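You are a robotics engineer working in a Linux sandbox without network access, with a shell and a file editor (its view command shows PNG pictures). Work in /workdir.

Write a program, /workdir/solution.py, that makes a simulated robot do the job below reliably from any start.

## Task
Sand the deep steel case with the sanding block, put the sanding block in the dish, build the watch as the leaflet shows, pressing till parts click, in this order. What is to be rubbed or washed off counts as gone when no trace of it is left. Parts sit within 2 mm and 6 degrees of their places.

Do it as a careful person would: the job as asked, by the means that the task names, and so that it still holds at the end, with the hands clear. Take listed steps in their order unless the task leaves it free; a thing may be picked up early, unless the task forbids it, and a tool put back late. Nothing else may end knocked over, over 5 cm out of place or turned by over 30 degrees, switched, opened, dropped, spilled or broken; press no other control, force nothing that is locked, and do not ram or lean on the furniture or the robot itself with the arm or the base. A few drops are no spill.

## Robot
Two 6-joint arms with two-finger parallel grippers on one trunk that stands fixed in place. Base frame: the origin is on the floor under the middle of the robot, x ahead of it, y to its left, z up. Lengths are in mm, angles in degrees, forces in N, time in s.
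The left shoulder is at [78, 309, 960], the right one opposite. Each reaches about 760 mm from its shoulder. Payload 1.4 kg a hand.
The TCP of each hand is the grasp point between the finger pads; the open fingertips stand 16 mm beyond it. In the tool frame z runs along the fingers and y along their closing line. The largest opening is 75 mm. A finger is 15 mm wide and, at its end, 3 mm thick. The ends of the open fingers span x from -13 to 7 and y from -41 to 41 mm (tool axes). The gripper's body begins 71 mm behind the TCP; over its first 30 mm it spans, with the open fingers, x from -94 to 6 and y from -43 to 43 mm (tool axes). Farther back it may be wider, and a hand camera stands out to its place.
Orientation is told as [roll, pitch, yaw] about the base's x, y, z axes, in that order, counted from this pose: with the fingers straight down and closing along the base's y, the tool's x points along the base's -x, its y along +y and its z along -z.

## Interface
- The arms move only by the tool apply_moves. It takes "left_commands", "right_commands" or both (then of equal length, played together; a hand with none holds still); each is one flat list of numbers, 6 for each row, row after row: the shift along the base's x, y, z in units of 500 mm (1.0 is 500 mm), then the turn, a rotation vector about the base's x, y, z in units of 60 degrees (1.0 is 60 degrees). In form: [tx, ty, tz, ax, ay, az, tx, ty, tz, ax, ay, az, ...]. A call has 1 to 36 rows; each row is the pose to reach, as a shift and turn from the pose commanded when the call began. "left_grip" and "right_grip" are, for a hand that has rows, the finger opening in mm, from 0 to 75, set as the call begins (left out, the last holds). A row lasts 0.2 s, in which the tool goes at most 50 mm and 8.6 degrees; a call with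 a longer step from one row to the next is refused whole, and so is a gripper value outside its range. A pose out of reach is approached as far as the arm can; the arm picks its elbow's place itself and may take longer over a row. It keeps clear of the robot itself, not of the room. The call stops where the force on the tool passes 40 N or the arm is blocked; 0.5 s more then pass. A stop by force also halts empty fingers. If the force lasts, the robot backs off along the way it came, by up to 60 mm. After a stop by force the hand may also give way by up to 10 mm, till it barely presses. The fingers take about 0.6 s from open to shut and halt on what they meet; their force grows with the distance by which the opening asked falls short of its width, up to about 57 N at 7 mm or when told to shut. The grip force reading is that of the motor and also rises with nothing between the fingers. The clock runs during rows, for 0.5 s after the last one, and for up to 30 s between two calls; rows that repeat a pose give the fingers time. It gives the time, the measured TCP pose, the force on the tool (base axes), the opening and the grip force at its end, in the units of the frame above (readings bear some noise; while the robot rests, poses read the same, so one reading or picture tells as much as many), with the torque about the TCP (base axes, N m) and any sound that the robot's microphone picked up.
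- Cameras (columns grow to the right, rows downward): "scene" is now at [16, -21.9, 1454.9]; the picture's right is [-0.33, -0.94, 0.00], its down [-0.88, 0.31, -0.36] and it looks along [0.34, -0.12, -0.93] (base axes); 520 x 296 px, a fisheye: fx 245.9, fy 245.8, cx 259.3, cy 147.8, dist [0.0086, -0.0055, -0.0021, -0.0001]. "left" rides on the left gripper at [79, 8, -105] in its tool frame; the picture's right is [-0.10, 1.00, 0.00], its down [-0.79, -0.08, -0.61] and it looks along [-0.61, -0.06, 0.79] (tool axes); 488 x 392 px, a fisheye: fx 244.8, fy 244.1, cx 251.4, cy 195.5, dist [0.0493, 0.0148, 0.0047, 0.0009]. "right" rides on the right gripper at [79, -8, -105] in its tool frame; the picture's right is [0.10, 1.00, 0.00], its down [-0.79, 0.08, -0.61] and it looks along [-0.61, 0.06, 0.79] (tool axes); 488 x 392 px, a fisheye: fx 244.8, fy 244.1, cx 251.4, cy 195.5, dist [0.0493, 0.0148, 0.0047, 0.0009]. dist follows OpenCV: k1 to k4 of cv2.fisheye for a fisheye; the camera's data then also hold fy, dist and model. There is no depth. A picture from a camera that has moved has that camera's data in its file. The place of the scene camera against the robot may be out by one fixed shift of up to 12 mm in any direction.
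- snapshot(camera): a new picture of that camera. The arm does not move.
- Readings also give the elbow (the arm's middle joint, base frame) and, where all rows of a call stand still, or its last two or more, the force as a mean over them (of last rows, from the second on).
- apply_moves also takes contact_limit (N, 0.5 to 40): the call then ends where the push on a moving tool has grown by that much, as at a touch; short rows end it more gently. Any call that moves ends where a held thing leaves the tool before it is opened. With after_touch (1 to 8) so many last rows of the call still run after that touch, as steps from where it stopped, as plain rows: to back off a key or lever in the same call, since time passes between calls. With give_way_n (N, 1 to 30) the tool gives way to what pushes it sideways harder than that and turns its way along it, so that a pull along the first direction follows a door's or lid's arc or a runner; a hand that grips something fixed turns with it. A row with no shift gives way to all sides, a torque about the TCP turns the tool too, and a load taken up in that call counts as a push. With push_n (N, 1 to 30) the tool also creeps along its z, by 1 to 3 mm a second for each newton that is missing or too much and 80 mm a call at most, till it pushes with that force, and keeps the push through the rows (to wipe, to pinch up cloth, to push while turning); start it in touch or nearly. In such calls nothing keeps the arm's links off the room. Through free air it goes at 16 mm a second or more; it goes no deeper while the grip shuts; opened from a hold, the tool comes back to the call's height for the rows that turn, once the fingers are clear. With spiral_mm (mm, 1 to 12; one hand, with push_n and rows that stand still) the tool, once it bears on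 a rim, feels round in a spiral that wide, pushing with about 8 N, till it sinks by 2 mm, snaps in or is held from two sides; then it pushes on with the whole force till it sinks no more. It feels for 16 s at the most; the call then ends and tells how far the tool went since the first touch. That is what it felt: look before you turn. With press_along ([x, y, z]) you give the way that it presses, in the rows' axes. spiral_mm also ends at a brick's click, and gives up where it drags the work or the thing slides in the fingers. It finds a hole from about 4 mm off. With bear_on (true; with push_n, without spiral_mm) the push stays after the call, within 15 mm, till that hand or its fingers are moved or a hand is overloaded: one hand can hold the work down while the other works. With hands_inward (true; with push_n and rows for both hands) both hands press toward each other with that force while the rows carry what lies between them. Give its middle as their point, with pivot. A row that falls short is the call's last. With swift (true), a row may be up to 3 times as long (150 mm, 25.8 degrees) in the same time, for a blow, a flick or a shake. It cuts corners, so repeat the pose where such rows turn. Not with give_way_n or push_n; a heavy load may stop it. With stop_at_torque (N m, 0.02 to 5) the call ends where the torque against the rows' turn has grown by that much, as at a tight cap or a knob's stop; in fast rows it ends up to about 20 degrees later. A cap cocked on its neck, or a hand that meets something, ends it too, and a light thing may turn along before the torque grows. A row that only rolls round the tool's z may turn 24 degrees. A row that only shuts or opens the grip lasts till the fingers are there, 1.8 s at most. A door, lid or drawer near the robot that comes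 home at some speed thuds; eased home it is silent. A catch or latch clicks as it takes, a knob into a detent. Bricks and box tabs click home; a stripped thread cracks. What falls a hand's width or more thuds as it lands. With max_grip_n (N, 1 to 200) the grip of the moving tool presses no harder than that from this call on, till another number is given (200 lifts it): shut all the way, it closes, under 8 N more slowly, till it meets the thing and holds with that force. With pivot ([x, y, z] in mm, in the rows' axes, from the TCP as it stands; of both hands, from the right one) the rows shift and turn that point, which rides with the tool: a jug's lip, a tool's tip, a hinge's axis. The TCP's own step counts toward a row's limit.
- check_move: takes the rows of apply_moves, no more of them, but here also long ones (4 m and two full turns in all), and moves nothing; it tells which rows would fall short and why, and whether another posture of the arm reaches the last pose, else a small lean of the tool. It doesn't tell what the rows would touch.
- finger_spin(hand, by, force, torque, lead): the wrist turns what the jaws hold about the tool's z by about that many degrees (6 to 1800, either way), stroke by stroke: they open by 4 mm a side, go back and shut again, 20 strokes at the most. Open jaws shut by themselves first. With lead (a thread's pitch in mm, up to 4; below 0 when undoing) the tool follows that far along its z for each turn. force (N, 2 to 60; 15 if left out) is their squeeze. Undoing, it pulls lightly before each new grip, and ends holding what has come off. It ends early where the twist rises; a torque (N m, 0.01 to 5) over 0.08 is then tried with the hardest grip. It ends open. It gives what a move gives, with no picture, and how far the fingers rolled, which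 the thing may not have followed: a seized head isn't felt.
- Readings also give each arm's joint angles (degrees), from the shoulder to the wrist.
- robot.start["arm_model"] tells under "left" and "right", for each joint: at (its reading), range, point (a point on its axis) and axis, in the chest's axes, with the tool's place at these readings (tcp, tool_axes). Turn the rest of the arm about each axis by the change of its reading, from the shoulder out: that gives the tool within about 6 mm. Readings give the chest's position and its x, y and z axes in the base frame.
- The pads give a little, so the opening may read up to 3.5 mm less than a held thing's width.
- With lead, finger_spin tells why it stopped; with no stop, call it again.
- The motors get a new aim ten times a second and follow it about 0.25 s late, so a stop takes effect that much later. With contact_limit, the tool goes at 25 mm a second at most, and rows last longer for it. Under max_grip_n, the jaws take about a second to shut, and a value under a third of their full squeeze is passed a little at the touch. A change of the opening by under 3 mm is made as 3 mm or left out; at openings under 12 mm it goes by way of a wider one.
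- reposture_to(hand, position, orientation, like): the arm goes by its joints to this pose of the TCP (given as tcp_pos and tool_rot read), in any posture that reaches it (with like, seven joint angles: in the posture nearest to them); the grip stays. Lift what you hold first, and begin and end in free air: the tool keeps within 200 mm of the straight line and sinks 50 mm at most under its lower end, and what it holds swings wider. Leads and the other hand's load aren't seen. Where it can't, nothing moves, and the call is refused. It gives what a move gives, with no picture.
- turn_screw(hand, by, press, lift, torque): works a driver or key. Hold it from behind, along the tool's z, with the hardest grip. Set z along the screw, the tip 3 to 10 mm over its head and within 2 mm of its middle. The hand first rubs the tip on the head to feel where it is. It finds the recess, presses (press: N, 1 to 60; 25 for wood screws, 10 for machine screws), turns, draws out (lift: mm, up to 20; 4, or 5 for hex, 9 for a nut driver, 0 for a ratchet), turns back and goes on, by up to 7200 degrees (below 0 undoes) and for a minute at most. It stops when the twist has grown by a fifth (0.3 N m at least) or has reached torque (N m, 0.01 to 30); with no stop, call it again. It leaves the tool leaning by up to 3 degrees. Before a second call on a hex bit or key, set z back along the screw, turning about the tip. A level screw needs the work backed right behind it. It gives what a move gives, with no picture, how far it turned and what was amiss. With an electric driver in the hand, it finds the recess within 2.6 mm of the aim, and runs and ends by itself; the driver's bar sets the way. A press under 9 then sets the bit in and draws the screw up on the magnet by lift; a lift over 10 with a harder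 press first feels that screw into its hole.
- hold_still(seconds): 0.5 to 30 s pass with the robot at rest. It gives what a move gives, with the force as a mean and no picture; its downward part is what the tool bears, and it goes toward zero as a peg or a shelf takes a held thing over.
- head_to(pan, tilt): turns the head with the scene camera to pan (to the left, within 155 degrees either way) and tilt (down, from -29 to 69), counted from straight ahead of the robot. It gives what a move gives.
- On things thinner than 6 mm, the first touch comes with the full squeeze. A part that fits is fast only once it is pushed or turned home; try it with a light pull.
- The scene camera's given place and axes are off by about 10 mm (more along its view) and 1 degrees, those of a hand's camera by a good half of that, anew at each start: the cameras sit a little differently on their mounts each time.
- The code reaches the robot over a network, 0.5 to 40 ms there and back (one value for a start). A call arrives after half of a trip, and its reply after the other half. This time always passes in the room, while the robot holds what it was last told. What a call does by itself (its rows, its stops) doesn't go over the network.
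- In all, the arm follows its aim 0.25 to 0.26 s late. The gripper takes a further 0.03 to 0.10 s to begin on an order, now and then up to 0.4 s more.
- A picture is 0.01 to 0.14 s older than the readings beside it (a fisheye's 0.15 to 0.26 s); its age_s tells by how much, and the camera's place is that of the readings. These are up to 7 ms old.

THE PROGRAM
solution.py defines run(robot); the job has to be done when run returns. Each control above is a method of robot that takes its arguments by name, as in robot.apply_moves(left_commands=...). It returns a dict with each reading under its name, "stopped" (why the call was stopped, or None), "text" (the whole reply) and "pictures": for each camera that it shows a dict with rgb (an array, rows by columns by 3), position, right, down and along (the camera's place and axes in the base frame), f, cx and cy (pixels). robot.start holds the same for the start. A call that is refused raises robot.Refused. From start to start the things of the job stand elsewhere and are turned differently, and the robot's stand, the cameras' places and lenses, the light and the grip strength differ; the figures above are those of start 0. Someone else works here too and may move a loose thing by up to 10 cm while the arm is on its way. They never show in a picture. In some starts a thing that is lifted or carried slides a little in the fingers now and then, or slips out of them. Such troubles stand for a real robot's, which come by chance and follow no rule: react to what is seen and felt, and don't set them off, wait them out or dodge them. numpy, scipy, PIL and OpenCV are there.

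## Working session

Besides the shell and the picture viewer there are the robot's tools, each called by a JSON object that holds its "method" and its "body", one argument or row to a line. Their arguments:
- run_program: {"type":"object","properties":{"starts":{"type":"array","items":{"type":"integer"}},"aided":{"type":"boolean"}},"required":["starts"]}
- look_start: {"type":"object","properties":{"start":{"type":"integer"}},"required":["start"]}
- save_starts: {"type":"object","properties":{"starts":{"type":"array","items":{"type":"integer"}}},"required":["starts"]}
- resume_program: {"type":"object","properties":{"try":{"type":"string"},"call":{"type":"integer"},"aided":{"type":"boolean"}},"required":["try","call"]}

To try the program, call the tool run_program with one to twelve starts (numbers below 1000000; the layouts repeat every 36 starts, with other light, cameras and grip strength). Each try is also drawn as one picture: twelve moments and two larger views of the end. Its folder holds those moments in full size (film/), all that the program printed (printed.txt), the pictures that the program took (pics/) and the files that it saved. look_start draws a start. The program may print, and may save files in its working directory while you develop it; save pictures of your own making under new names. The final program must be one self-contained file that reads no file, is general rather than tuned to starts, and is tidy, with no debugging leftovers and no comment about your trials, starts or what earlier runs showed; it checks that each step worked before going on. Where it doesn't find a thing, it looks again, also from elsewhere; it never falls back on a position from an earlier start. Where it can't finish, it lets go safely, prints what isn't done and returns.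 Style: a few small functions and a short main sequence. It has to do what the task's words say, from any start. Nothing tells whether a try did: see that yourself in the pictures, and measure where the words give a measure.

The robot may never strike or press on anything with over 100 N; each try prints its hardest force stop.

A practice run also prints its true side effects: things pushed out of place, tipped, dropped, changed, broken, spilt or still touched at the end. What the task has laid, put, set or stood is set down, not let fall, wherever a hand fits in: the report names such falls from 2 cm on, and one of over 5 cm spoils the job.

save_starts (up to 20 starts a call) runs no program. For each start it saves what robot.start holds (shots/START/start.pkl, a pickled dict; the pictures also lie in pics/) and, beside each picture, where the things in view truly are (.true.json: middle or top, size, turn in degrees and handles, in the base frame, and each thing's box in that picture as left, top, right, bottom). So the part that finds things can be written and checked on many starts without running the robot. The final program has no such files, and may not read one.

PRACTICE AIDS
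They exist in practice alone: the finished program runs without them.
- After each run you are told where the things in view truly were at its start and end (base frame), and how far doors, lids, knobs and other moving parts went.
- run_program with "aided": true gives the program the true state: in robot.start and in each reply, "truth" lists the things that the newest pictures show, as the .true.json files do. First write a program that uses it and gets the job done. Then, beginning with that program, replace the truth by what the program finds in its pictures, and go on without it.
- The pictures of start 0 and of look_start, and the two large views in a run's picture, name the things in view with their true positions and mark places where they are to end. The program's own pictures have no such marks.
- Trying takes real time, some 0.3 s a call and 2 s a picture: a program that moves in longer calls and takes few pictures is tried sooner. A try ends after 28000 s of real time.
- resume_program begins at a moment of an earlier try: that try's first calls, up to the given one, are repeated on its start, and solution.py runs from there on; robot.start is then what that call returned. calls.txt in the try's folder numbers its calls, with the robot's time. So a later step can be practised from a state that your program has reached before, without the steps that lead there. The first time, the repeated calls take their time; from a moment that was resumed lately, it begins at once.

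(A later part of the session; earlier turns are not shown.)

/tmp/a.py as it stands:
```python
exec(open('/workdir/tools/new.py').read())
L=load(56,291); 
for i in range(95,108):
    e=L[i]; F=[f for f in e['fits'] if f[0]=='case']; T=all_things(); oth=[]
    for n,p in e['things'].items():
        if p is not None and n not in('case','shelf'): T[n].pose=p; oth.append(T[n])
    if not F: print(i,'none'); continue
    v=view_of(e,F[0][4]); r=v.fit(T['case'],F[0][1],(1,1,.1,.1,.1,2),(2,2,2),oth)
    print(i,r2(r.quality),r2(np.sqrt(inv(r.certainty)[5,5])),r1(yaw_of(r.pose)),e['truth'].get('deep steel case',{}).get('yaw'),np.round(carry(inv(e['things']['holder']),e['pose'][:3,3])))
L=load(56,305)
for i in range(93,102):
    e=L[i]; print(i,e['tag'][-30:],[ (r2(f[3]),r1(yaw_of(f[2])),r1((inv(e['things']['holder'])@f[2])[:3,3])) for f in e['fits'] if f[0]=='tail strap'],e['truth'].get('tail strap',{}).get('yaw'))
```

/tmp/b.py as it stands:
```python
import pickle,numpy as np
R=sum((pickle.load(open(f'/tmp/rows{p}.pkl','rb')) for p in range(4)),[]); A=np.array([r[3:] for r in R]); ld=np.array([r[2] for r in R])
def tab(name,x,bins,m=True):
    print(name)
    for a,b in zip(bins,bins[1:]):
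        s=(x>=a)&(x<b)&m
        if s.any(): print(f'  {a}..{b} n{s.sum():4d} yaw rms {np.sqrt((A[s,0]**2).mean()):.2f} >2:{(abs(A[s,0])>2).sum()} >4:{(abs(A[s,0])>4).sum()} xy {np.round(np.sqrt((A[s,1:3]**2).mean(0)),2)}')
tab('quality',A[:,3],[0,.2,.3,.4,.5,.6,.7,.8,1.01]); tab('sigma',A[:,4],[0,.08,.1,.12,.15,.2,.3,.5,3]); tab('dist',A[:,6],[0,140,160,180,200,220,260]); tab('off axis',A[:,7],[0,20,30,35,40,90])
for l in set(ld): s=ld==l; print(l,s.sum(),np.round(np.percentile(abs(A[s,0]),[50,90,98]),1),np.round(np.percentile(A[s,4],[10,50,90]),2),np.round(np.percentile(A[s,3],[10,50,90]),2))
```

View /workdir/runs/072_start363/film.png

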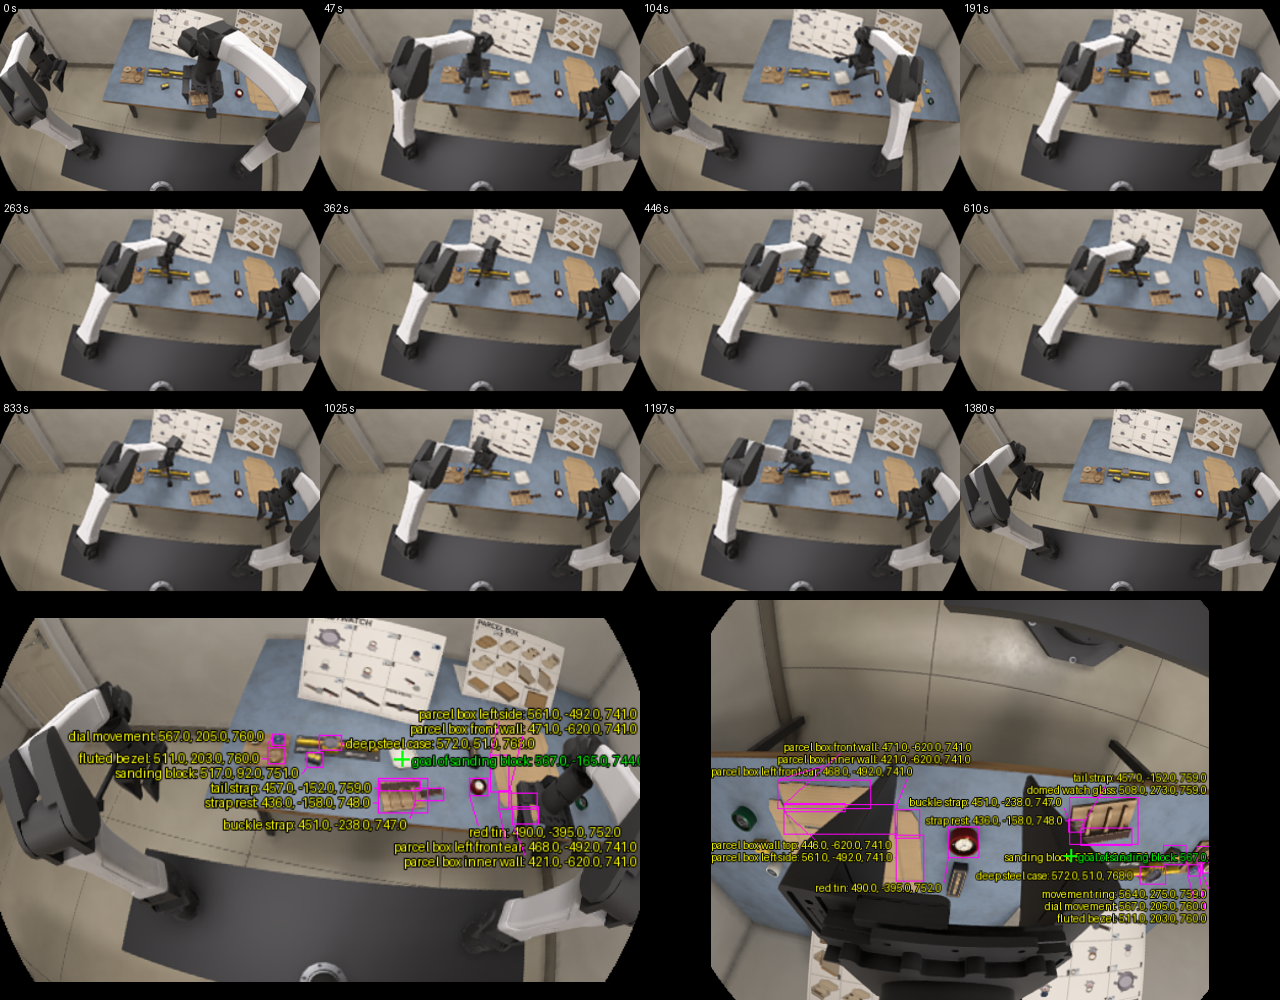

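```bash
cd /workdir && ls src && wc -l src/*.py && cat mk.sh
```

```text
10_geometry.py
20_shapes.py
25_things.py
30_view.py
35_search.py
40_arm.py
50_bench.py
60_plan.py
70_handle.py
80_job.py
  103 src/10_geometry.py
  119 src/20_shapes.py
  110 src/25_things.py
  169 src/30_view.py
  134 src/35_search.py
  275 src/40_arm.py
  195 src/50_bench.py
  114 src/60_plan.py
  265 src/70_handle.py
  261 src/80_job.py
 1745 total
#!/bin/bash
# ./mk.sh            -> clean solution.py
# ./mk.sh a.py b.py  -> src + dev/a.py + harness + dev/b.py ... ("H" stands for the harness)
cd /workdir; cat src/*.py > solution.py
for f in "$@"; do if [ $f = H ]; then cat dev/harness.py; else cat dev/$f; fi >> solution.py; done
python3 -m py_compile solution.py && wc -l solution.py
```

```bash
cd /workdir && cat src/60_plan.py src/80_job.py
```

```text
# ------------------------------------------------------------------ planning

LEANS = (-15, -6, 2, 8, 14, 20, 25, 30, 35, 39)
RELAY = 9  # what it costs to set a thing down and take it anew
SHELF_EDGE, SHELF_TOP = 172, 860  # by its own readings, the robot keeps its hands before or over its shelf


def hand_points(*widths):
    """Points on the hand that meet the things on the table first, and some in its camera's sight.

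    The fingers move between these widths, the widest of which comes first.
    """
    corners = [finger[:4] + share * (finger[4:] - finger[:4]) for width in widths for finger in hand_hulls(width)[0:3:2]
               for share in (0, .1, .2, .35, .55, .8)]
    middles = [(points[:2] + points[2:]) / 2 for points in corners]
    sight, rail = [(75, 0, -80), (70, 0, -60), (62, 0, -40)], [(0, 53, -65), (0, -53, -65)]
    return np.vstack([*corners, *middles, *hand_hulls(widths[0])[1:], sight, rail])


def pose_costs(arm, poses, hand, heights):
    """What speaks against each of these tool poses; infinite where it is out of reach or the hand meets something."""
    def hand_at(tools):
        return np.einsum("nij,pj->npi", tools[:, :3, :3], hand) + tools[:, None, :3, 3]

    flat = poses.reshape(-1, 4, 4)
    costs, angles = np.full(len(flat), np.inf), arm.joints(flat)
    room = arm.chain.room(angles)
    wrist = (flat @ [40, 0, -170, 1])[:, :2]
    near = np.flatnonzero((room > 3) & (norm(wrist - arm.chain.points[0, :2] * [1, -1], axis=1) > 230))
    if len(near):
        flat, (known, unknown) = flat[near], heights
        room = np.minimum(room[near], 5 + arm.chain.room(arm.joints(at(z=CRUISE - TABLE) @ flat)))
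        points, as_read = hand_at(flat), hand_at(arm.chain.forward(angles[near])[0])
        off_shelf = np.maximum(as_read[..., 0] - SHELF_EDGE, as_read[..., 2] - SHELF_TOP).min(1)
        hit, close, doubtful, tall = (
            (layer[cells(points)] + TABLE - points[..., 2]).max(1).clip(0) for layer in
            (known, cv2.dilate(known, np.ones((5, 5))), unknown, np.where(unknown > 26, unknown + 10, -99)))
        lean = -np.degrees(np.arcsin(flat[:, 2, 0]))
        cost = ((lean - 8) / 12) ** 2 + 5 * np.clip(1 - room / 18, 0, 1) ** 2 + .5 * (8 - off_shelf).clip(0)
        cost += .4 * close ** 2 + hit ** 2 + .1 * doubtful
        for pose in arm.shunned:
            cost += 8 * ((norm((flat - pose)[:, :3, 3], axis=1) < 9) & (norm(turn_of(flat @ inv(pose)), axis=1) < 10))
        costs[near] = np.where((room > 0) & (off_shelf > -6) & (hit < 7) & (tall < 3), cost, np.inf)
    return costs.reshape(poses.shape[:-2])


def cheapest(bench, poses, width, extra=0.0, skip=None, arms=None):
    """The arm and the tool pose that serve best; an arm that is at work is liked better."""
    heights = bench.heights(skip)
    costs = np.array([pose_costs(arm, poses, hand_points(width), heights) + extra + .7 * (arm is not bench.active)
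                      for arm in arms or bench.arms])
    arm, index = np.unravel_index(costs.argmin(), costs.shape)
    if costs.min() == np.inf:
        raise Trouble("no arm gets there")
    return (arms or bench.arms)[arm], index


def free_spots(bench, thing):
    """A few poses for each yaw where the thing has room on the bare table before the holder."""
    clear = CELL * cv2.distanceTransform(bench.bare & (bench.heights(thing)[0] == 0), cv2.DIST_L2, 5)
    middles = GRID[::10, ::10].reshape(-1, 2)
    middles = middles[(middles[:, 0] < bench.holder.pose[0, 3] - 50) & (abs(middles[:, 1]) < 260)]
    points, spots, arm = thing.edges[:, :2], [], bench.holding(thing)
    stilts = max(-carry(inv(arm.held), TIP)[2], 0) if arm else 0  # the fingers may reach below it
    for yaw in range(0, 360, 30):
        pose = at(0, 0, TABLE + stilts, yaw) @ at(*-thing.corners.mean(0)[:2])
        room = clear[cells(middles[:, None] + points @ pose[:2, :2].T + pose[:2, 3])].min(1)
        order = np.argsort(norm(middles - [340, 0], axis=1) - 6 * np.minimum(room, 25))
        spots += [at(*middles[k]) @ pose for k in order[room[order] > 14][:25:8]]
    return np.array(spots)


def route(bench, thing, places, extra=0.0, then=()):
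    """The arm, its hold (the tool's pose on the thing) and the index of the place to go for.

    Where no hold serves both ends, a free spot to change the hold at is given instead of the index.
    A hold that also serves for one place of each set in then is liked better.
    """
    def costs(arm, poses, holds):
        return pose_costs(arm, poses[:, None] @ holds, hand, heights)

    def best(goals, toll):
        choices = [(np.inf, None, None, None)]
        for arm, (holds, first) in starts.items():
            total = first + costs(arm, goals, holds) + np.reshape(toll, (-1, 1))
            goal, hold = np.unravel_index(total.argmin(), total.shape)
            choices.append((total.min(), arm, holds[hold], goal))
        return min(choices, key=lambda choice: choice[0])

    hand, heights = hand_points(thing.opening - 1, thing.width + 1), bench.heights(thing)
    every = np.array([grip @ fingertips(0, lean) for grip in thing.grips for lean in LEANS])
    starts = {arm: (inv(arm.held)[None], np.zeros(1)) for arm in bench.arms if arm.load is thing}
    for arm in [] if starts else bench.arms:
        first = costs(arm, thing.pose[None], every)[0] + .7 * (arm is not bench.active)
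        first += np.repeat([norm((grip[:2, 3] - thing.centre[:2]) / (25, 3)) ** 2 + tilt_of(grip) / 3
                            for grip in thing.grips], len(LEANS))
        first += .5 * (norm(turn_of(inv(arm.pose) @ thing.pose @ every), axis=1) > 4)
        first += sum(np.minimum(costs(arm, later, every).min(0) / len(then), RELAY) for later in then)
        if first.min() < np.inf:
            keep = np.argsort(first)[:min(90, np.isfinite(first).sum())]
            starts[arm] = every[keep], first[keep]
    cost, arm, hold, index = best(places, extra)
    spots = free_spots(bench, thing) if cost > RELAY + 3 else []
    if len(spots):
        at_place = {arm: (costs(arm, places, every) + np.reshape(extra, (-1, 1))).min(0) for arm in bench.arms}
        onward = np.min([(costs(arm, spots, every) + at_place[arm]).min(1) for arm in bench.arms], 0)
        relay = best(spots, onward + RELAY)
        if relay[0] < cost:
            return relay[1], relay[2], spots[relay[3]]
    if cost == np.inf:
        raise Trouble(f"no hold on the {thing.name} serves")
    return arm, hold, int(index)


# ------------------------------------------------------------------ the job

IN_DISH = turns(at(z=DISH_FLOOR))
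FLOOR_MAP = np.dstack([*np.mgrid[-18:18:.5, -18:18:.5], np.full((72, 72), FLOOR)])
QUARTERS = (45, -45, -135, 135)
CROSSWISE = range(-60, -29, 15), range(30, 61, 15)
# The block is tipped, so that the flat of its sole bears on the rim in one quarter: its edges would catch.
ON_RIM = np.array([turns(at(yaw=angle) @ at(20.3, 0, RIM) @ frame(turn([0, 5, 0])) @ at(-4)) for angle in QUARTERS])


def watch_case(bench):
    """Measures how the case is turned in the holder; gives the view."""
    view = look_at(bench, bench.case.pose[:3, 3], ACROSS_LUGS)
    bench.active.insist(bench.case in view.things, bench.active.pose, "does not make out the case")
    return view


def rust_left(bench):
    """By how many per cent the brownest patch of the case's floor is browner than the floor at large."""
    view = look_at(bench, bench.case.pose[:3, 3], INTO_CASE)
    pixels, eye = view.project(carry(bench.case.pose, FLOOR_MAP)), carry(inv(bench.case.pose), view.pose[:3, 3])
    at_rim = FLOOR_MAP + eye * (RIM - FLOOR) / eye[2]
    shown = view.shows(pixels) & (norm(np.array([FLOOR_MAP, at_rim])[..., :2], axis=3).max(0) < 15)
    bench.active.insist(shown.sum() > 1000, bench.active.pose, "does not see into the case")
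    if view.sample(pixels, view.materials["yellow"])[shown].mean() > .7:
        raise Defeat("the case has left its holder")
    brown = np.log(view.sample(pixels).clip(1)) @ (100, 0, -100)
    patches = gaussian_filter(brown * shown, 5)[shown] / gaussian_filter(1.0 * shown, 5)[shown]
    return patches.max() - np.median(patches)


def rub(arm, spot, strokes=40, force=8.0, reach=13.0):
    """Strokes the block along its length about the spot where it lies.

    The soft arm drags it by a sideways force, which is corrected by where each stroke ends.
    """
    def aim(side):
        push = spot[:3, :3] @ [side * drags[side], across, -force]
        pose = spot @ at(reach * side) @ inv(arm.held)
        return arm.straining(arm.joints(pose), push, carry(arm.held, (-reach * side, 0, 0)), most=60)

    sole, drags, across = arm.held[:3, 3], {1: .35 * force, -1: .35 * force}, 0.0
    on_rim = arm.play([arm.straining(arm.angles, -force * UP, sole)] * 2, 12)
    spot = frame(spot[:3, :3], carry(arm.pose, sole))
    for side in [1, -1] * (strokes // 2):
        if on_rim:
            free = arm.play([aim(side)] * 2, 35)
            x, y, _ = carry(inv(spot) @ arm.pose, sole)
            on_rim = free and abs(x) < 2 * reach and abs(y) < reach
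            drags[side] = np.clip(drags[side] + .05 * (reach - side * x), 1, .7 * force)
            across -= .04 * y
    arm.play([arm.read] * 2, 20)
    arm.rise(20)
    arm.insist(on_rim, arm.pose, "lost its way on the rim")


def sand_quarter(bench, quarter):
    """Sands one quarter of the case with a hold that leaves the arm some reach to spare."""
    arm = bench.holding(bench.block)
    if arm and carry(inv(arm.held), TIP)[2] < 4:  # the block has slid so far that the fingers would touch the case
        lay_down(bench, bench.block)
    farther = at(x=10) @ ON_RIM
    radial = (ON_RIM[quarter, :, :2, 0] @ polar(1, QUARTERS[quarter])) ** 2
    later = [*bench.case.pose @ farther, bench.dish.pose @ IN_DISH]
    arm, place = fetch(bench, bench.block, bench.case, farther[quarter], radial, later)
    place = at(x=-10) @ place @ at(-carry(inv(arm.held), TIP)[0])
    land(bench, arm, bench.case, place, (2.5, 2.5, 4), 1.5)
    rub(arm, bench.case.pose @ place)


def sand(bench):
    """Sands for one more round than it takes till no rust shows, for its last traces are too faint for the camera."""
    clean = 0
    for _ in range(5):
        for quarter in np.repeat(range(len(QUARTERS)), 2):
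            persist(sand_quarter, bench, quarter)
        left = persist(rust_left, bench)
        clean += left < 6.5
        if clean == 2:
            return
    if left > 13:
        raise Defeat("the rust does not come off")


def clear_dish(bench):
    """Lays a strap that is in the way on the bare table."""
    if bench.dish.pose is None:
        search(bench, bench.dish)
    for strap in [strap for strap in bench.straps if strap.pose is not None]:
        points = carry(inv(bench.dish.pose) @ strap.pose, strap.edges[:, :3])
        if bench.holding(strap) or (norm(points[:, :2], axis=1) < 36).any():
            lay_down(bench, strap)


def block_in_dish(bench):
    view = look_at(bench, bench.dish.middle)
    return bench.detect([view], bench.block) and apart(bench.block.pose, bench.dish.pose) < 20


def put_block_away(bench):
    if bench.dish.pose is None:
        search(bench, bench.dish)
    if bench.holding(bench.block) or not block_in_dish(bench):
        arm, place = fetch(bench, bench.block, bench.dish, IN_DISH)
        land(bench, arm, bench.dish, place, 3.5, 4)
        let_go(arm)
        if not block_in_dish(bench):
            raise Trouble("the block is not in the dish")


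def lay_on_case(bench, part, places, within, extra=0.0):
    """Lets a part go just over one of these places on the case."""
    arm, place = fetch(bench, part, bench.case, at(z=part.drop) @ places, extra)
    land(bench, arm, bench.case, place, within)
    let_go(arm)
    part.pose, part.pressed = bench.case.pose @ at(z=-part.drop) @ place, False
    bench.look(arm)


def seen_seated(bench, part):
    return any(part in look_at(bench, part.middle, [eye]).things and bench.seated(part, part.pose) for eye in CLOSE_UP)


def drop_in(bench, part, places):
    """The ring and the dial lie loose on the floor of the case."""
    if not bench.at_seat(part):
        lay_on_case(bench, part, places, (.9, .9, 2.5))
    for yaws in (*CROSSWISE, None):
        if seen_seated(bench, part):
            return
        if yaws and bench.at_seat(part):
            sweep(bench, part, yaws)
    search(bench, part, anew=True)
    raise Trouble(f"the {part.name} is not in its seat")


def fit_ring(bench):
    drop_in(bench, bench.ring, turns(bench.ring.seat))
    bench.fitted(bench.ring)


def fit_dial(bench):
    """Twelve o'clock goes toward the lugs, however the case is turned."""
    dial = bench.dial
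    if not bench.holding(dial):
        watch_case(bench)
    drop_in(bench, dial, dial.seat[None])
    for allowed in (3.5, 4, 4.5, 5, 5.5, 5.5, 6):
        watch_case(bench)
        askew = yaw_of(inv(bench.case.pose) @ dial.pose)
        if abs(askew) < allowed:
            return bench.fitted(dial)
        spin_dial(bench, -askew)
    raise Trouble("the dial is askew")


def click_in(bench, part, pads, opening):
    """Presses a part that lies at its seat till it clicks; tells whether it did, else notes where it lies."""
    if not bench.clicks and bench.at_seat(part):
        press(bench, part, pads, opening)
    if not bench.clicks:
        bench.detect([look_at(bench, bench.case.middle)], part)
        return False
    bench.fitted(part)
    return True


def fit_cover(bench, part, height, opening):
    """The glass and the bezel are not gripped again on the case, which would lift it, but nudged to its middle."""
    if not bench.at_seat(part):
        lay_on_case(bench, part, turns(part.seat), (.8, .8, 1.6))
    if not click_in(bench, part, turns(at(z=height), 15), opening):
        for yaws in CROSSWISE:
            if bench.at_seat(part):
                pinch(bench, part, yaws)
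        raise Trouble(f"the {part.name} did not click")


def straighten(bench):
    """Turns the case by its bezel till its lugs point along the holder's bar."""
    for _ in range(4):
        watch_case(bench)
        askew = yaw_of(inv(bench.holder.pose) @ bench.case.pose)
        if abs(askew) < 2.5:
            return
        with suppress(Trouble):  # a little askew is better than not fitted
            pinch(bench, bench.bezel, range(0, 360, 15), -askew)


def line_up(bench, strap):
    """A strap keeps the direction that it has when it clicks."""
    for _ in range(3):
        if not bench.detect([look_at(bench, strap.middle, CLOSE_UP + ACROSS_LUGS)], strap, anywhere=False):
            search(bench, strap)
        if not bench.at_seat(strap) or abs(yaw_of(inv(bench.case.pose @ strap.seat) @ strap.pose)) < 1.8:
            return
        with suppress(Trouble):
            align(bench, strap)


def strap_pads(rise):
    """One fingertip goes on the strap; the other, higher by rise, goes on the glass and keeps the case from tipping."""
    slope = frame(turn([0, np.degrees(np.arcsin(rise / 40.6)), 0]))
    return [at(9, 0, 5.3, swing) @ slope @ at(-20.3, yaw=yaw) for swing in range(-12, 13, 6) for yaw in (90, -90)]


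def fit_strap(bench, strap):
    rolls = np.array([0, 7, -7, 14, -14])  # a far strap is reached with a leaning hand
    places = np.array([strap.seat @ frame(turn([roll, 0, 0]), abs(roll) / 6 * UP) for roll in rolls])
    if not bench.clicks and (strap.pressed or not bench.at_seat(strap)):
        if not bench.holding(strap):
            straighten(bench)
        lay_on_case(bench, strap, places, (.5, 1, 2), abs(rolls) / 2)
    for rise in (11, 12.5):
        if not bench.clicks and bench.at_seat(strap):
            straighten(bench)
            line_up(bench, strap)
        if click_in(bench, strap, strap_pads(rise), 38):
            return
    raise Trouble(f"the {strap.name} did not click")


def finish(bench, arm):
    """Sets down what the hand still holds, if need be right where it is, and takes the hand away."""
    try:
        if arm.load:
            persist(lay_down, bench, arm.load, tries=3)
    except Defeat:
        if arm.load:
            arm.play([at(z=TABLE - arm.lowest(arm.pose)) @ arm.aim], 5, contact_limit=10)
            let_go(arm)
    arm.park()


def run(robot):
    bench = Bench(robot)
    steps = [("finding the things", survey),
             ("clearing the dish", clear_dish),
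             ("sanding the case", sand),
             ("putting the block in the dish", put_block_away),
             ("fitting the ring", fit_ring),
             ("fitting the dial", fit_dial),
             ("fitting the glass", fit_cover, bench.glass, 5, 8),
             ("fitting the bezel", fit_cover, bench.bezel, 6.8, 39),
             ("fitting the buckle strap", fit_strap, bench.buckle),
             ("fitting the tail strap", fit_strap, bench.tail),
             ("making sure that the block is still in the dish", put_block_away),
             ("squaring the watch in its holder", straighten)]
    for number, (_, step, *arguments) in enumerate(steps):
        try:
            persist(step, bench, *arguments)
        except Defeat as failure:
            print(f"{failure}; not done: {', '.join(name for name, *_ in steps[number:])}")
            break
    for arm in bench.arms:
        try:
            persist(finish, bench, arm, tries=3)
        except Defeat as failure:
            print(f"{failure}; not done: taking the {arm.side} hand away")
```

```bash
cd /workdir && cat src/70_handle.py src/50_bench.py
```

```text
# ------------------------------------------------------------------ looking around

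OVERVIEW = [(-110, 0, 235), (-85, 70, 235), (-85, -70, 235), (-165, 0, 215), (-130, 105, 215), (-130, -105, 215)]
CLOSE_UP = [(-45, 35, 165), (-45, -35, 165)]
ACROSS_LUGS = [(-85, 0, 135), (-110, 0, 120), (-80, 45, 135), (-80, -45, 135), (-60, 0, 150)]
INTO_CASE = [(x, y, 165) for x in (0, -30) for y in (75, -75)] + [(-65, 0, 165), (-90, 0, 155), (-115, 0, 145)]
SURVEY = {"left": [(40, 130), (-70, 190), (-150, 40)], "right": [(-150, -130), (-130, -300), (0, -220)]}


def look_at(bench, point, eyes=OVERVIEW, arms=None):
    """Takes a picture of a point with a hand's camera at one of these offsets from it, rather an early one."""
    camera = np.array([79, 0, -105])
    poses = np.array([frame(fingertips(yaw, lean)[:3, :3], np.add(point, eye)) @ at(*-camera)
                      for eye in eyes for yaw in range(-105, 106, 15) for lean in LEANS])
    x, y, z = ((inv(poses) @ [*point, 1])[:, :3] - camera).T
    astray = ((np.degrees(np.arctan2(-x, z)) - 14) / 6) ** 2 + (np.degrees(np.arctan2(y, z)) / 15) ** 2
    order = np.linspace(0, len(eyes) / 2, len(poses))
    arm, index = cheapest(bench, poses, 75, astray + order, arms=arms or bench.loaded)
    bench.use(arm)
    arm.travel(poses[index], None if arm.load else 75)
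    return bench.look(arm)


def find_holder(bench, arm):
    """Ties an arm's readings to the holder; gives the view that shows it."""
    middle = (450, 0, TABLE) if bench.holder.pose is None else bench.holder.middle
    for offset in ((0, 0, 0), (90, 0, 0), (20, 90, 0), (20, -90, 0)):
        view = look_at(bench, np.add(middle, offset), arms=[arm])
        if arm.tied:
            return view
    raise Trouble("the holder is not to be seen")


def survey(bench):
    """Looks over the table, with both arms unless one is loaded, and notes where the loose things lie."""
    views = []
    for arm in bench.loaded or bench.arms:
        if not arm.tied:
            views.append(find_holder(bench, arm))
        views += [look_at(bench, carry(bench.holder.pose, (x, y, 0)), arms=[arm]) for x, y in SURVEY[arm.side]]
    for thing in bench.loose:
        if not bench.holding(thing):
            bench.detect(views, thing)


def search(bench, thing, anew=False):
    """Looks for a thing around its last place, then all over the table."""
    last = bench.holder.middle - (100, 0, 0) if thing.pose is None else thing.middle
    if anew:
        thing.pose = None
    for offset in islice(bench.glances, 5):
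        view = look_at(bench, (*last[:2] + offset, TABLE))
        for tray in bench.trays:  # it may have been moved with the tray that it lies on
            if tray is not thing:
                bench.detect([view], tray)
        if bench.detect([view], thing):
            return
    thing.pose = None
    survey(bench)
    if thing.pose is None:
        raise Trouble(f"the {thing.name} is not to be seen")


# ------------------------------------------------------------------ handling

def persist(step, *arguments, tries=12):
    """Repeats a step that runs into trouble."""
    for _ in range(tries):
        try:
            return step(*arguments)
        except (Trouble, ValueError, cv2.error) as trouble:  # the last two: a picture gave nothing to go by
            print(trouble)
    raise Defeat(f"{tries} tries have failed")


def settle(bench, arm, goal, point, within, below=0.0, aside=0.0):
    """Brings a point of the tool to where goal() wants it, within so far along the holder's axes; gives the last view.

    The way down is first tried out in free air, as it changes how the joints lie in their play.
    """
    def miss():
        return carry(arm.pose, point) - carry(goal(), point)

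    def near():
        return norm(miss() @ bench.holder.pose[:3, :3] / within) < 1 + attempt / 6

    arm.arrive(at(*7 * UP + aside / 2) @ goal(), aside)
    bench.look(arm)
    bias = np.zeros(2)
    for attempt in range(10):
        arm.arrive(at(*-bias, -below) @ goal(), aside)
        bias = np.clip(bias + .4 * miss()[:2], -2, 2)
        if near() or attempt % 3 == 2:
            view = bench.look(arm)
            if near():
                return view
    arm.insist(False, goal(), "does not get to its place")


def hover(bench, thing, places, extra, then):
    """Brings the best hand over the thing and makes sure of where it lies; gives the arm and its hold."""
    watcher, searched = None, False
    for attempt in range(6):
        arm, hold, _ = route(bench, thing, places, extra, then)
        there = norm(turn_of(inv(arm.pose) @ thing.pose @ hold)) < 12 and apart(arm.pose, thing.pose @ hold) < 20
        if arm is not watcher or not there:
            bench.use(arm)
            arm.travel(thing.pose @ hold, thing.opening)
        if arm is watcher and (there or attempt > 2):
            return arm, hold
        watcher = arm
        if not bench.detect([bench.look(arm)], thing) and not searched:
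            search(bench, thing)
            watcher, searched = None, True
    raise Trouble(f"the {thing.name} does not stay where it was seen")


def take(bench, thing, places, extra, then):
    """Grips and lifts a thing with a hold that serves for one of the places."""
    if thing.pose is None:
        search(bench, thing)
    try:
        arm, hold = hover(bench, thing, places, extra, then)
    except Trouble:
        search(bench, thing, anew=True)
        raise
    view = settle(bench, arm, lambda: thing.pose @ hold, TIP, (1.8, 1.8, 1.1 + thing.sink / 3))
    if thing in view.things or thing not in bench.straps:  # a strap that a finger has tipped up would be flipped over
        arm.grip(0, thing.sink, max_grip_n=thing.force)
    if abs(arm.width - thing.width) > 3.5:
        arm.shunned.append(arm.pose)
        if arm.width > 1.5:  # opened wider, the fingers might wedge themselves between two things
            arm.grip(min(arm.width + 8, thing.opening))
        search(bench, thing, anew=True)
        raise Trouble(f"the fingers missed the {thing.name}")
    arm.load, arm.held = thing, inv(arm.pose) @ thing.pose
    arm.held[1, 3] -= carry(arm.held, thing.centre)[1]
    arm.rise(20, 6, thing.aside * thing.pose[:3, 0])
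    bench.look(arm)


def land(bench, arm, base, place, within, below=0.0):
    """Lowers the load to a place on the base thing, aiming so far below it."""
    def goal():
        return base.pose @ place @ inv(arm.held)

    arm.travel(goal())
    if base not in bench.look(arm).things and base in bench.loose:
        search(bench, base)
        arm.travel(goal())
        bench.look(arm)
    settle(bench, arm, goal, arm.held[:3, 3], within, below, arm.load.aside * (base.pose @ place)[:3, 0])


def let_go(arm):
    thing, arm.load = arm.load, None
    thing.pose = arm.pose @ arm.held
    arm.grip(thing.opening - 1)
    arm.rise(8, 4)
    arm.rise(17)


def set_aside(bench, arm, spot):
    land(bench, arm, bench.holder, inv(bench.holder.pose) @ spot, 3.5, 4)
    let_go(arm)


def fetch(bench, thing, base, places, extra=0.0, then=()):
    """Gets the thing into a hand that reaches one of the places on the base thing; gives the arm and the place."""
    for spare_reach in (3, 4, 7, 10):
        if not bench.holding(thing):
            take(bench, thing, at(x=spare_reach) @ base.pose @ places, extra, then)
        arm, _, goal = route(bench, thing, base.pose @ places, extra)
        if isinstance(goal, int):
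            return arm, places[goal]
        set_aside(bench, arm, goal)
    raise Trouble(f"no hand gets the {thing.name} to the {base.name}")


def lay_down(bench, thing):
    """Lays a thing on a free spot of the table."""
    arm, place = fetch(bench, thing, bench.holder, inv(bench.holder.pose) @ free_spots(bench, thing))
    set_aside(bench, arm, bench.holder.pose @ place)


def reach_seat(bench, part, pads, opening, within, below=0.0):
    """Brings empty fingertips to one of these frames on a part's seat; gives the arm."""
    poses = np.array([bench.case.pose @ part.seat @ pad @ fingertips(0, lean) for pad in pads for lean in LEANS])
    arm, index = cheapest(bench, poses, opening, np.repeat([tilt_of(pad) / 3 for pad in pads], len(LEANS)), part)
    bench.use(arm)
    arm.travel(poses[index], opening)
    bench.look(arm)
    settle(bench, arm, lambda: poses[index], TIP, within, below)
    return arm


def press(bench, part, pads, opening):
    """Presses a part into its seat, harder and harder; an arm keeps up the hardest push for a moment only."""
    arm = reach_seat(bench, part, pads, opening, (1.8, 1.8, 3.5), -.8)
    seat = bench.case.pose @ part.seat
    touch, point, part.pressed = arm.aim, carry(inv(arm.pose), seat[:3, 3]), True
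    for force, step, give in ((5, 8, 3.3), (11, 8, 6), (18, 12, 6.5), (26, 20, 6.5), (38, 135, np.inf)):
        swift = step > 50
        free = arm.play([arm.straining(arm.angles, -force * UP, point, np.inf if swift else 60)] * 2, step, swift=swift)
        if bench.clicks or not free:
            break
        if carry(inv(seat) @ arm.pose, TIP_CORNERS)[:, 2].min() < pads[0][2, 3] - give:  # the fingers have met nothing
            part.pose = None
            break
    if free:
        arm.play([touch], 15)
    arm.rise(25)


def twist(bench, arm, angle):
    """Turns the hand round the case's axis."""
    axis = arm.aim @ inv(arm.pose) @ bench.case.pose
    arm.play([axis @ at(yaw=share * angle) @ inv(axis) @ arm.aim for share in (.25, .5, .75, 1, 1)])


def pinch(bench, part, yaws, angle=0.0):
    """Closes the fingers lightly round the top of the case, which centres the part on it, and turns it by an angle."""
    arm = reach_seat(bench, part, [at(z=-.5, yaw=yaw) for yaw in yaws], 56, (1.4, 1.4, 2))
    for opening in (52, 48.5, 45, 41.5):  # a glass that is squeezed by its edge would spring away
        arm.grip(opening, max_grip_n=8)
    if angle:
        arm.rise(-2)
        twist(bench, arm, angle)
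    arm.grip(56)
    arm.rise(25)


def sweep(bench, part, yaws):
    """Closes the fingers just over the rim of the case, which pushes in a part that hangs there."""
    arm = reach_seat(bench, part, [at(z=RIM - FLOOR, yaw=yaw) for yaw in yaws], 52, (1.2, 1.2, 1.2))
    for _ in range(4):
        arm.grip(34, max_grip_n=8)
        too_low = arm.width > 38
        arm.grip(52)
        if not too_low:
            break
        arm.rise(1)
    arm.rise(25)


def align(bench, strap):
    """Nearly closes the fingers round the far part of a strap, which swings it into line with the lugs."""
    pads = [at(share * strap.centre[0], 0, 2) @ frame(turn([roll, 0, 0])) @ at(z=-2.5 - abs(roll) / 5, yaw=yaw)
            for share in (1.3, 1.6) for roll in (0, 9, -9, 18, -18) for yaw in (0, 180)]
    arm = reach_seat(bench, strap, pads, 40, (.7, 3, 1.8))
    arm.grip(22, max_grip_n=8)
    arm.grip(34)
    arm.rise(25)


def spin_dial(bench, angle):
    """Turns the dial in the case with the fingertips on its face."""
    arm = reach_seat(bench, bench.dial, turns(at(z=6.4)), 24, (1.5, 1.5, 1.6), -1)
    for force in (6, 6, 6, 3):  # the wrist gives a little each time, till both fingers bear
        arm.play([arm.straining(arm.angles, -force * UP, TIP)] * 2, 6)
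    twist(bench, arm, angle)
    arm.play([arm.read])
    arm.rise(25, 6)


# ------------------------------------------------------------------ what lies where

FOUND = .45  # the score from which a thing counts as seen


class Bench:
    """The arms, the things and the bare places of the table."""

    def __init__(self, robot):
        self.arms = [Arm(robot, side) for side in ("left", "right")]
        self.holder, self.case, self.block = make_holder(), make_case(), make_block()
        self.board, self.rest, self.dish = self.trays = make_trays()
        self.ring, self.dial, self.glass, self.bezel = self.round_parts = make_round_parts()
        self.buckle, self.tail = self.straps = make_straps()
        self.parts = [self.block, self.tail, self.buckle, self.dial, self.ring, self.bezel, self.glass]  # still loose
        self.things = [make_shelf(), self.holder, self.case, *self.loose]
        self.bare = np.zeros(GRID.shape[:2], np.uint8)
        self.glances = cycle(((0, 0), (-70, 70), (50, -70), (-70, -70), (50, 70)))  # each search looks from elsewhere
        self.active = None

    @property
    def loose(self):
        return [*self.trays, *self.parts]

    @property
    def loaded(self):
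        return [arm for arm in self.arms if arm.load]

    @property
    def clicks(self):
        return sum(arm.clicks for arm in self.arms)

    def fitted(self, part):
        self.parts.remove(part)
        for arm in self.arms:
            arm.clicks = 0

    def use(self, arm):
        if arm is not self.active:
            self.arms[arm is self.arms[0]].park()
            self.active = arm

    def holding(self, thing):
        return next((arm for arm in self.arms if arm.load is thing), None)

    def others(self, thing):
        return [other for other in self.things if other is not thing and other.pose is not None]

    def look(self, arm):
        """Takes a picture and sets by it the arm's errors, its load, the things nearby and the bare places."""
        view = arm.look()
        if not arm.tied:
            arm.balance = view.balance = colour_balance(view)
        if arm.load:
            arm.load.pose = arm.pose @ arm.held
        self.tie(arm, view)
        if arm.load:
            self.watch_load(view, arm)
        if self.holder in view.things and arm.load not in self.straps:  # a strap hides the lugs
            self.locate_case(view)
        for thing in self.loose:
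            if thing.pose is not None and thing is not arm.load and norm(thing.middle - arm.pose[:3, 3]) < 150:
                self.detect([view], thing, anywhere=False)
        if arm.tied:
            points = level(TABLE)
            bare = (view.sharpness(points) > .1) & (view.sample(view.project(points), view.materials["table"]) > .5)
            self.bare |= cv2.morphologyEx(bare.astype(np.uint8), cv2.MORPH_OPEN, np.ones((4, 4)))
        return view

    def tie(self, arm, view):
        """The holder is fixed, level and square to the table: it shows how the arm's readings are off."""
        def fit(guess):
            return view.fit(holder, guess, (10, 10, 10, 3, 3, 3), (14, 8, 5, 3, 2, 2), self.others(holder), .65 * share)

        holder = self.holder
        share = .27 if arm.tied and apart(arm.pose, holder.pose) < 130 else .55  # from close by, a part of it will do
        seen = fit(holder.pose) if arm.tied else best_of(fit(guess.pose) for guess in likely_poses(view, holder, TABLE))
        if .5 < seen.quality < .88:  # its long edges may fit though it lies farther along
            shifted = best_of(fit(seen.pose @ at(y=along)) for along in (-12, 12))
            seen = shifted if shifted.quality > seen.quality + .04 else seen
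        if seen.quality < .62 or view.shows(view.project(carry(seen.pose, holder.edges[:, :3]))).mean() < share:
            return
        if holder.pose is None:
            holder.pose = at(*seen.pose[:2, 3], TABLE, 15 * round(yaw_of(seen.pose) / 15))
            self.case.pose = holder.pose @ at(z=CASE_FOOT)
        arm.anchor(view, seen, holder.pose)
        arm.tied = True
        view.things.append(holder)

    def locate_case(self, view):
        """The case has some play between the holder's pins; its lugs show how it is turned."""
        case, others = self.case, self.others(self.case)
        if norm((view.pose - case.pose)[:3, 3]) < 230:
            guess = view.vote(case, self.holder.pose @ at(z=CASE_FOOT), others)
            quality, pose, certainty = view.fit(case, guess, (1, 1, .1, .1, .1, 2), (2, 2, 2), others)
            if quality > .3 and inv(certainty)[5, 5] < .4 ** 2:
                case.pose = at(*between(case.pose, pose, .6)[:2, 3], case.pose[2, 3], yaw_of(pose))
                view.things.append(case)

    def at_seat(self, part):
        return part.pose is not None and not self.holding(part) and apart(part.pose, self.case.pose @ part.seat) < 8

    def seated(self, part, pose):
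        gap = (inv(self.case.pose @ part.seat) @ pose)[:3, 3]
        return norm(gap[:2]) < 3 and abs(gap[2]) < 2

    def match(self, view, thing, guess, spread):
        """Fits a loose thing near a guess; the quality also tells how well it is seen and how its colours agree."""
        others = self.others(thing)
        guess = view.vote(thing, guess, others)
        if thing is self.dial:
            guess = turned_to_twelve(view, guess)
        quality, pose, _ = view.fit(thing, guess, spread, (4, 3, 2, 2), others)
        if thing is self.glass and (apart(pose, self.case.pose) < 35 or tilt_of(pose) > 12):  # other edges pass for it
            return Fit(0.0, pose)
        if thing is self.bezel and apart(pose, self.case.pose) < 8 and golden(view, pose) < .67:
            return Fit(0.0, pose)
        if thing in self.straps and norm(carry(pose, thing.edges[:, :3]) - self.case.pose[:3, 3], axis=1).min() < 17:
            return Fit(0.0, pose)
        core = carry(pose, (thing.edges[:, :3] + thing.centre) / 2)
        if thing in self.parts and any(other.covers(core).mean() > .7 for other in others if other in self.parts):
            return Fit(0.0, pose)
        shown = np.clip(view.sharpness(carry(pose, thing.edges[:, :3])) / .8, 0, 1).mean()
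        colours = .5 + likeness(view, thing, pose) / 2 if thing.looks else np.sqrt(quality)
        return Fit(quality * shown ** .3 * colours, pose)

    def fit(self, view, thing, guess, ground):
        """The same where it can rest: in its seat or on the ground, a map of heights."""
        if thing in self.trays:
            if np.mean(ground[cells(carry(guess, thing.edges[:, :3]))] > 0) > .3:
                return Fit(0.0, guess)
            return self.match(view, thing, guess, (6, 6, 4, 1.5, 1.5, 5))
        if thing.seat is not None and apart(self.case.pose @ thing.seat, guess) < thing.span[0] - 1:
            seat = self.case.pose @ thing.seat
            fit = self.match(view, thing, levelled(guess, seat[2, 3]), (3, 3, .3, .5, .5, 3))
            if fit.quality > FOUND and self.seated(thing, fit.pose):
                return fit
        on, beside = (resting(thing, guess, heights) for heights in (ground, cv2.erode(ground, np.ones((5, 5)))))
        height = .5 if self.board in view.things and on[2, 3] > TABLE + 10 and thing in self.round_parts else 1.5
        rests = [on, beside][:1 + (abs(on - beside).max() > .1)]
        if thing in self.straps and tilt_of(on) > 1:  # it may lean on one long edge
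            rests += [on @ frame(turn([roll, 0, 0])) for roll in (-30, -15, 15, 30)]
        flat, leaning = (6, 6, height, 1, 1, 5), (6, 6, 3, 7, 4, 5)
        return best_of(self.match(view, thing, rest, flat if tilt_of(rest) < 1 else leaning)
                       for rest in rests if abs(carry(rest, thing.centre) - carry(guess, thing.centre))[2] < 11)

    def detect(self, views, thing, anywhere=True):
        """Looks for a thing in these views, at its last place or anywhere around; tells whether it shows."""
        if thing is self.glass and self.at_seat(thing):  # there it can only be felt
            return False
        above = self.loose[self.loose.index(thing):] + [arm.load for arm in self.arms]
        ground = height_map([other for other in self.others(thing) if other not in above])
        guesses = [(view, fit) for view in views for z in thing.levels * anywhere
                   for fit in likely_poses(view, thing, TABLE + z)
                   if thing.pose is None or apart(fit.pose, thing.pose) < 230]
        guesses = [(view, fit.pose) for view, fit in sorted(guesses, key=lambda guess: -guess[1].quality)[:24]]
        guesses = [(view, thing.pose) for view in views if thing.pose is not None] + guesses
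        fits = [(view, self.fit(view, thing, guess, ground)) for view, guess in guesses]
        fits += [(view, glass_on_table(view)) for view in views if thing is self.glass]
        best, seen_in = Fit(FOUND, None), None
        for view, (quality, pose, _) in fits:
            if quality and thing.pose is not None and unmoved(pose, thing.pose):
                quality += .1
            if quality > best.quality:
                best, seen_in = Fit(quality, pose), view
        if seen_in:
            thing.pose = best.pose
            seen_in.things.append(thing)
        return bool(seen_in)

    def watch_load(self, view, arm):
        """Measures how the thing sits in the fingers, where it may have slid."""
        thing = arm.load
        thing.pose = arm.pose @ arm.held
        shape, others = thing.close_up, self.others(thing)
        still = view.fit(shape, thing.pose, (.8, .8, .8, 1, 1, 1.5), (2, 2, 2), others)
        guess = view.vote(shape, thing.pose, others)
        sight, shift = carry(guess, thing.centre) - view.pose[:3, 3], carry(guess, thing.centre) - thing.middle
        unlikely = sight * (1, 1, .4)  # of the places on the line of sight, rather one that it has sunk to
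        guess = at(*-sight * (unlikely @ shift) / (unlikely @ sight)) @ guess
        slid = view.fit(shape, guess, (2, 2, 2.5, 5, 5, 2), (5, 3, 2, 2), others)
        faint = thing is self.glass and apart(thing.pose, self.case.pose) < 40  # the case's rim looks much like it
        quality, pose, _ = slid if slid.quality > max(still.quality + (.3 if faint else .08), .5) else still
        if quality > .3:
            thing.pose, arm.held = pose, inv(arm.pose) @ pose

    def heights(self, skip):
        """Two maps of heights over the table: of the known things, and of what else may stand there."""
        hidden = (self.bare == 0) & (height_map(self.others(None)) == 0)
        depth = CELL * cv2.distanceTransform(hidden.astype(np.uint8), cv2.DIST_L2, 5).clip(0, 200)
        behind = np.inf if self.holder.pose is None else self.holder.pose[0, 3] + 60
        unknown = np.clip(2.3 * (depth - 3), 0, np.where(GRID[..., 0] > behind, 270, 26))
        return height_map(self.others(skip)), unknown
```

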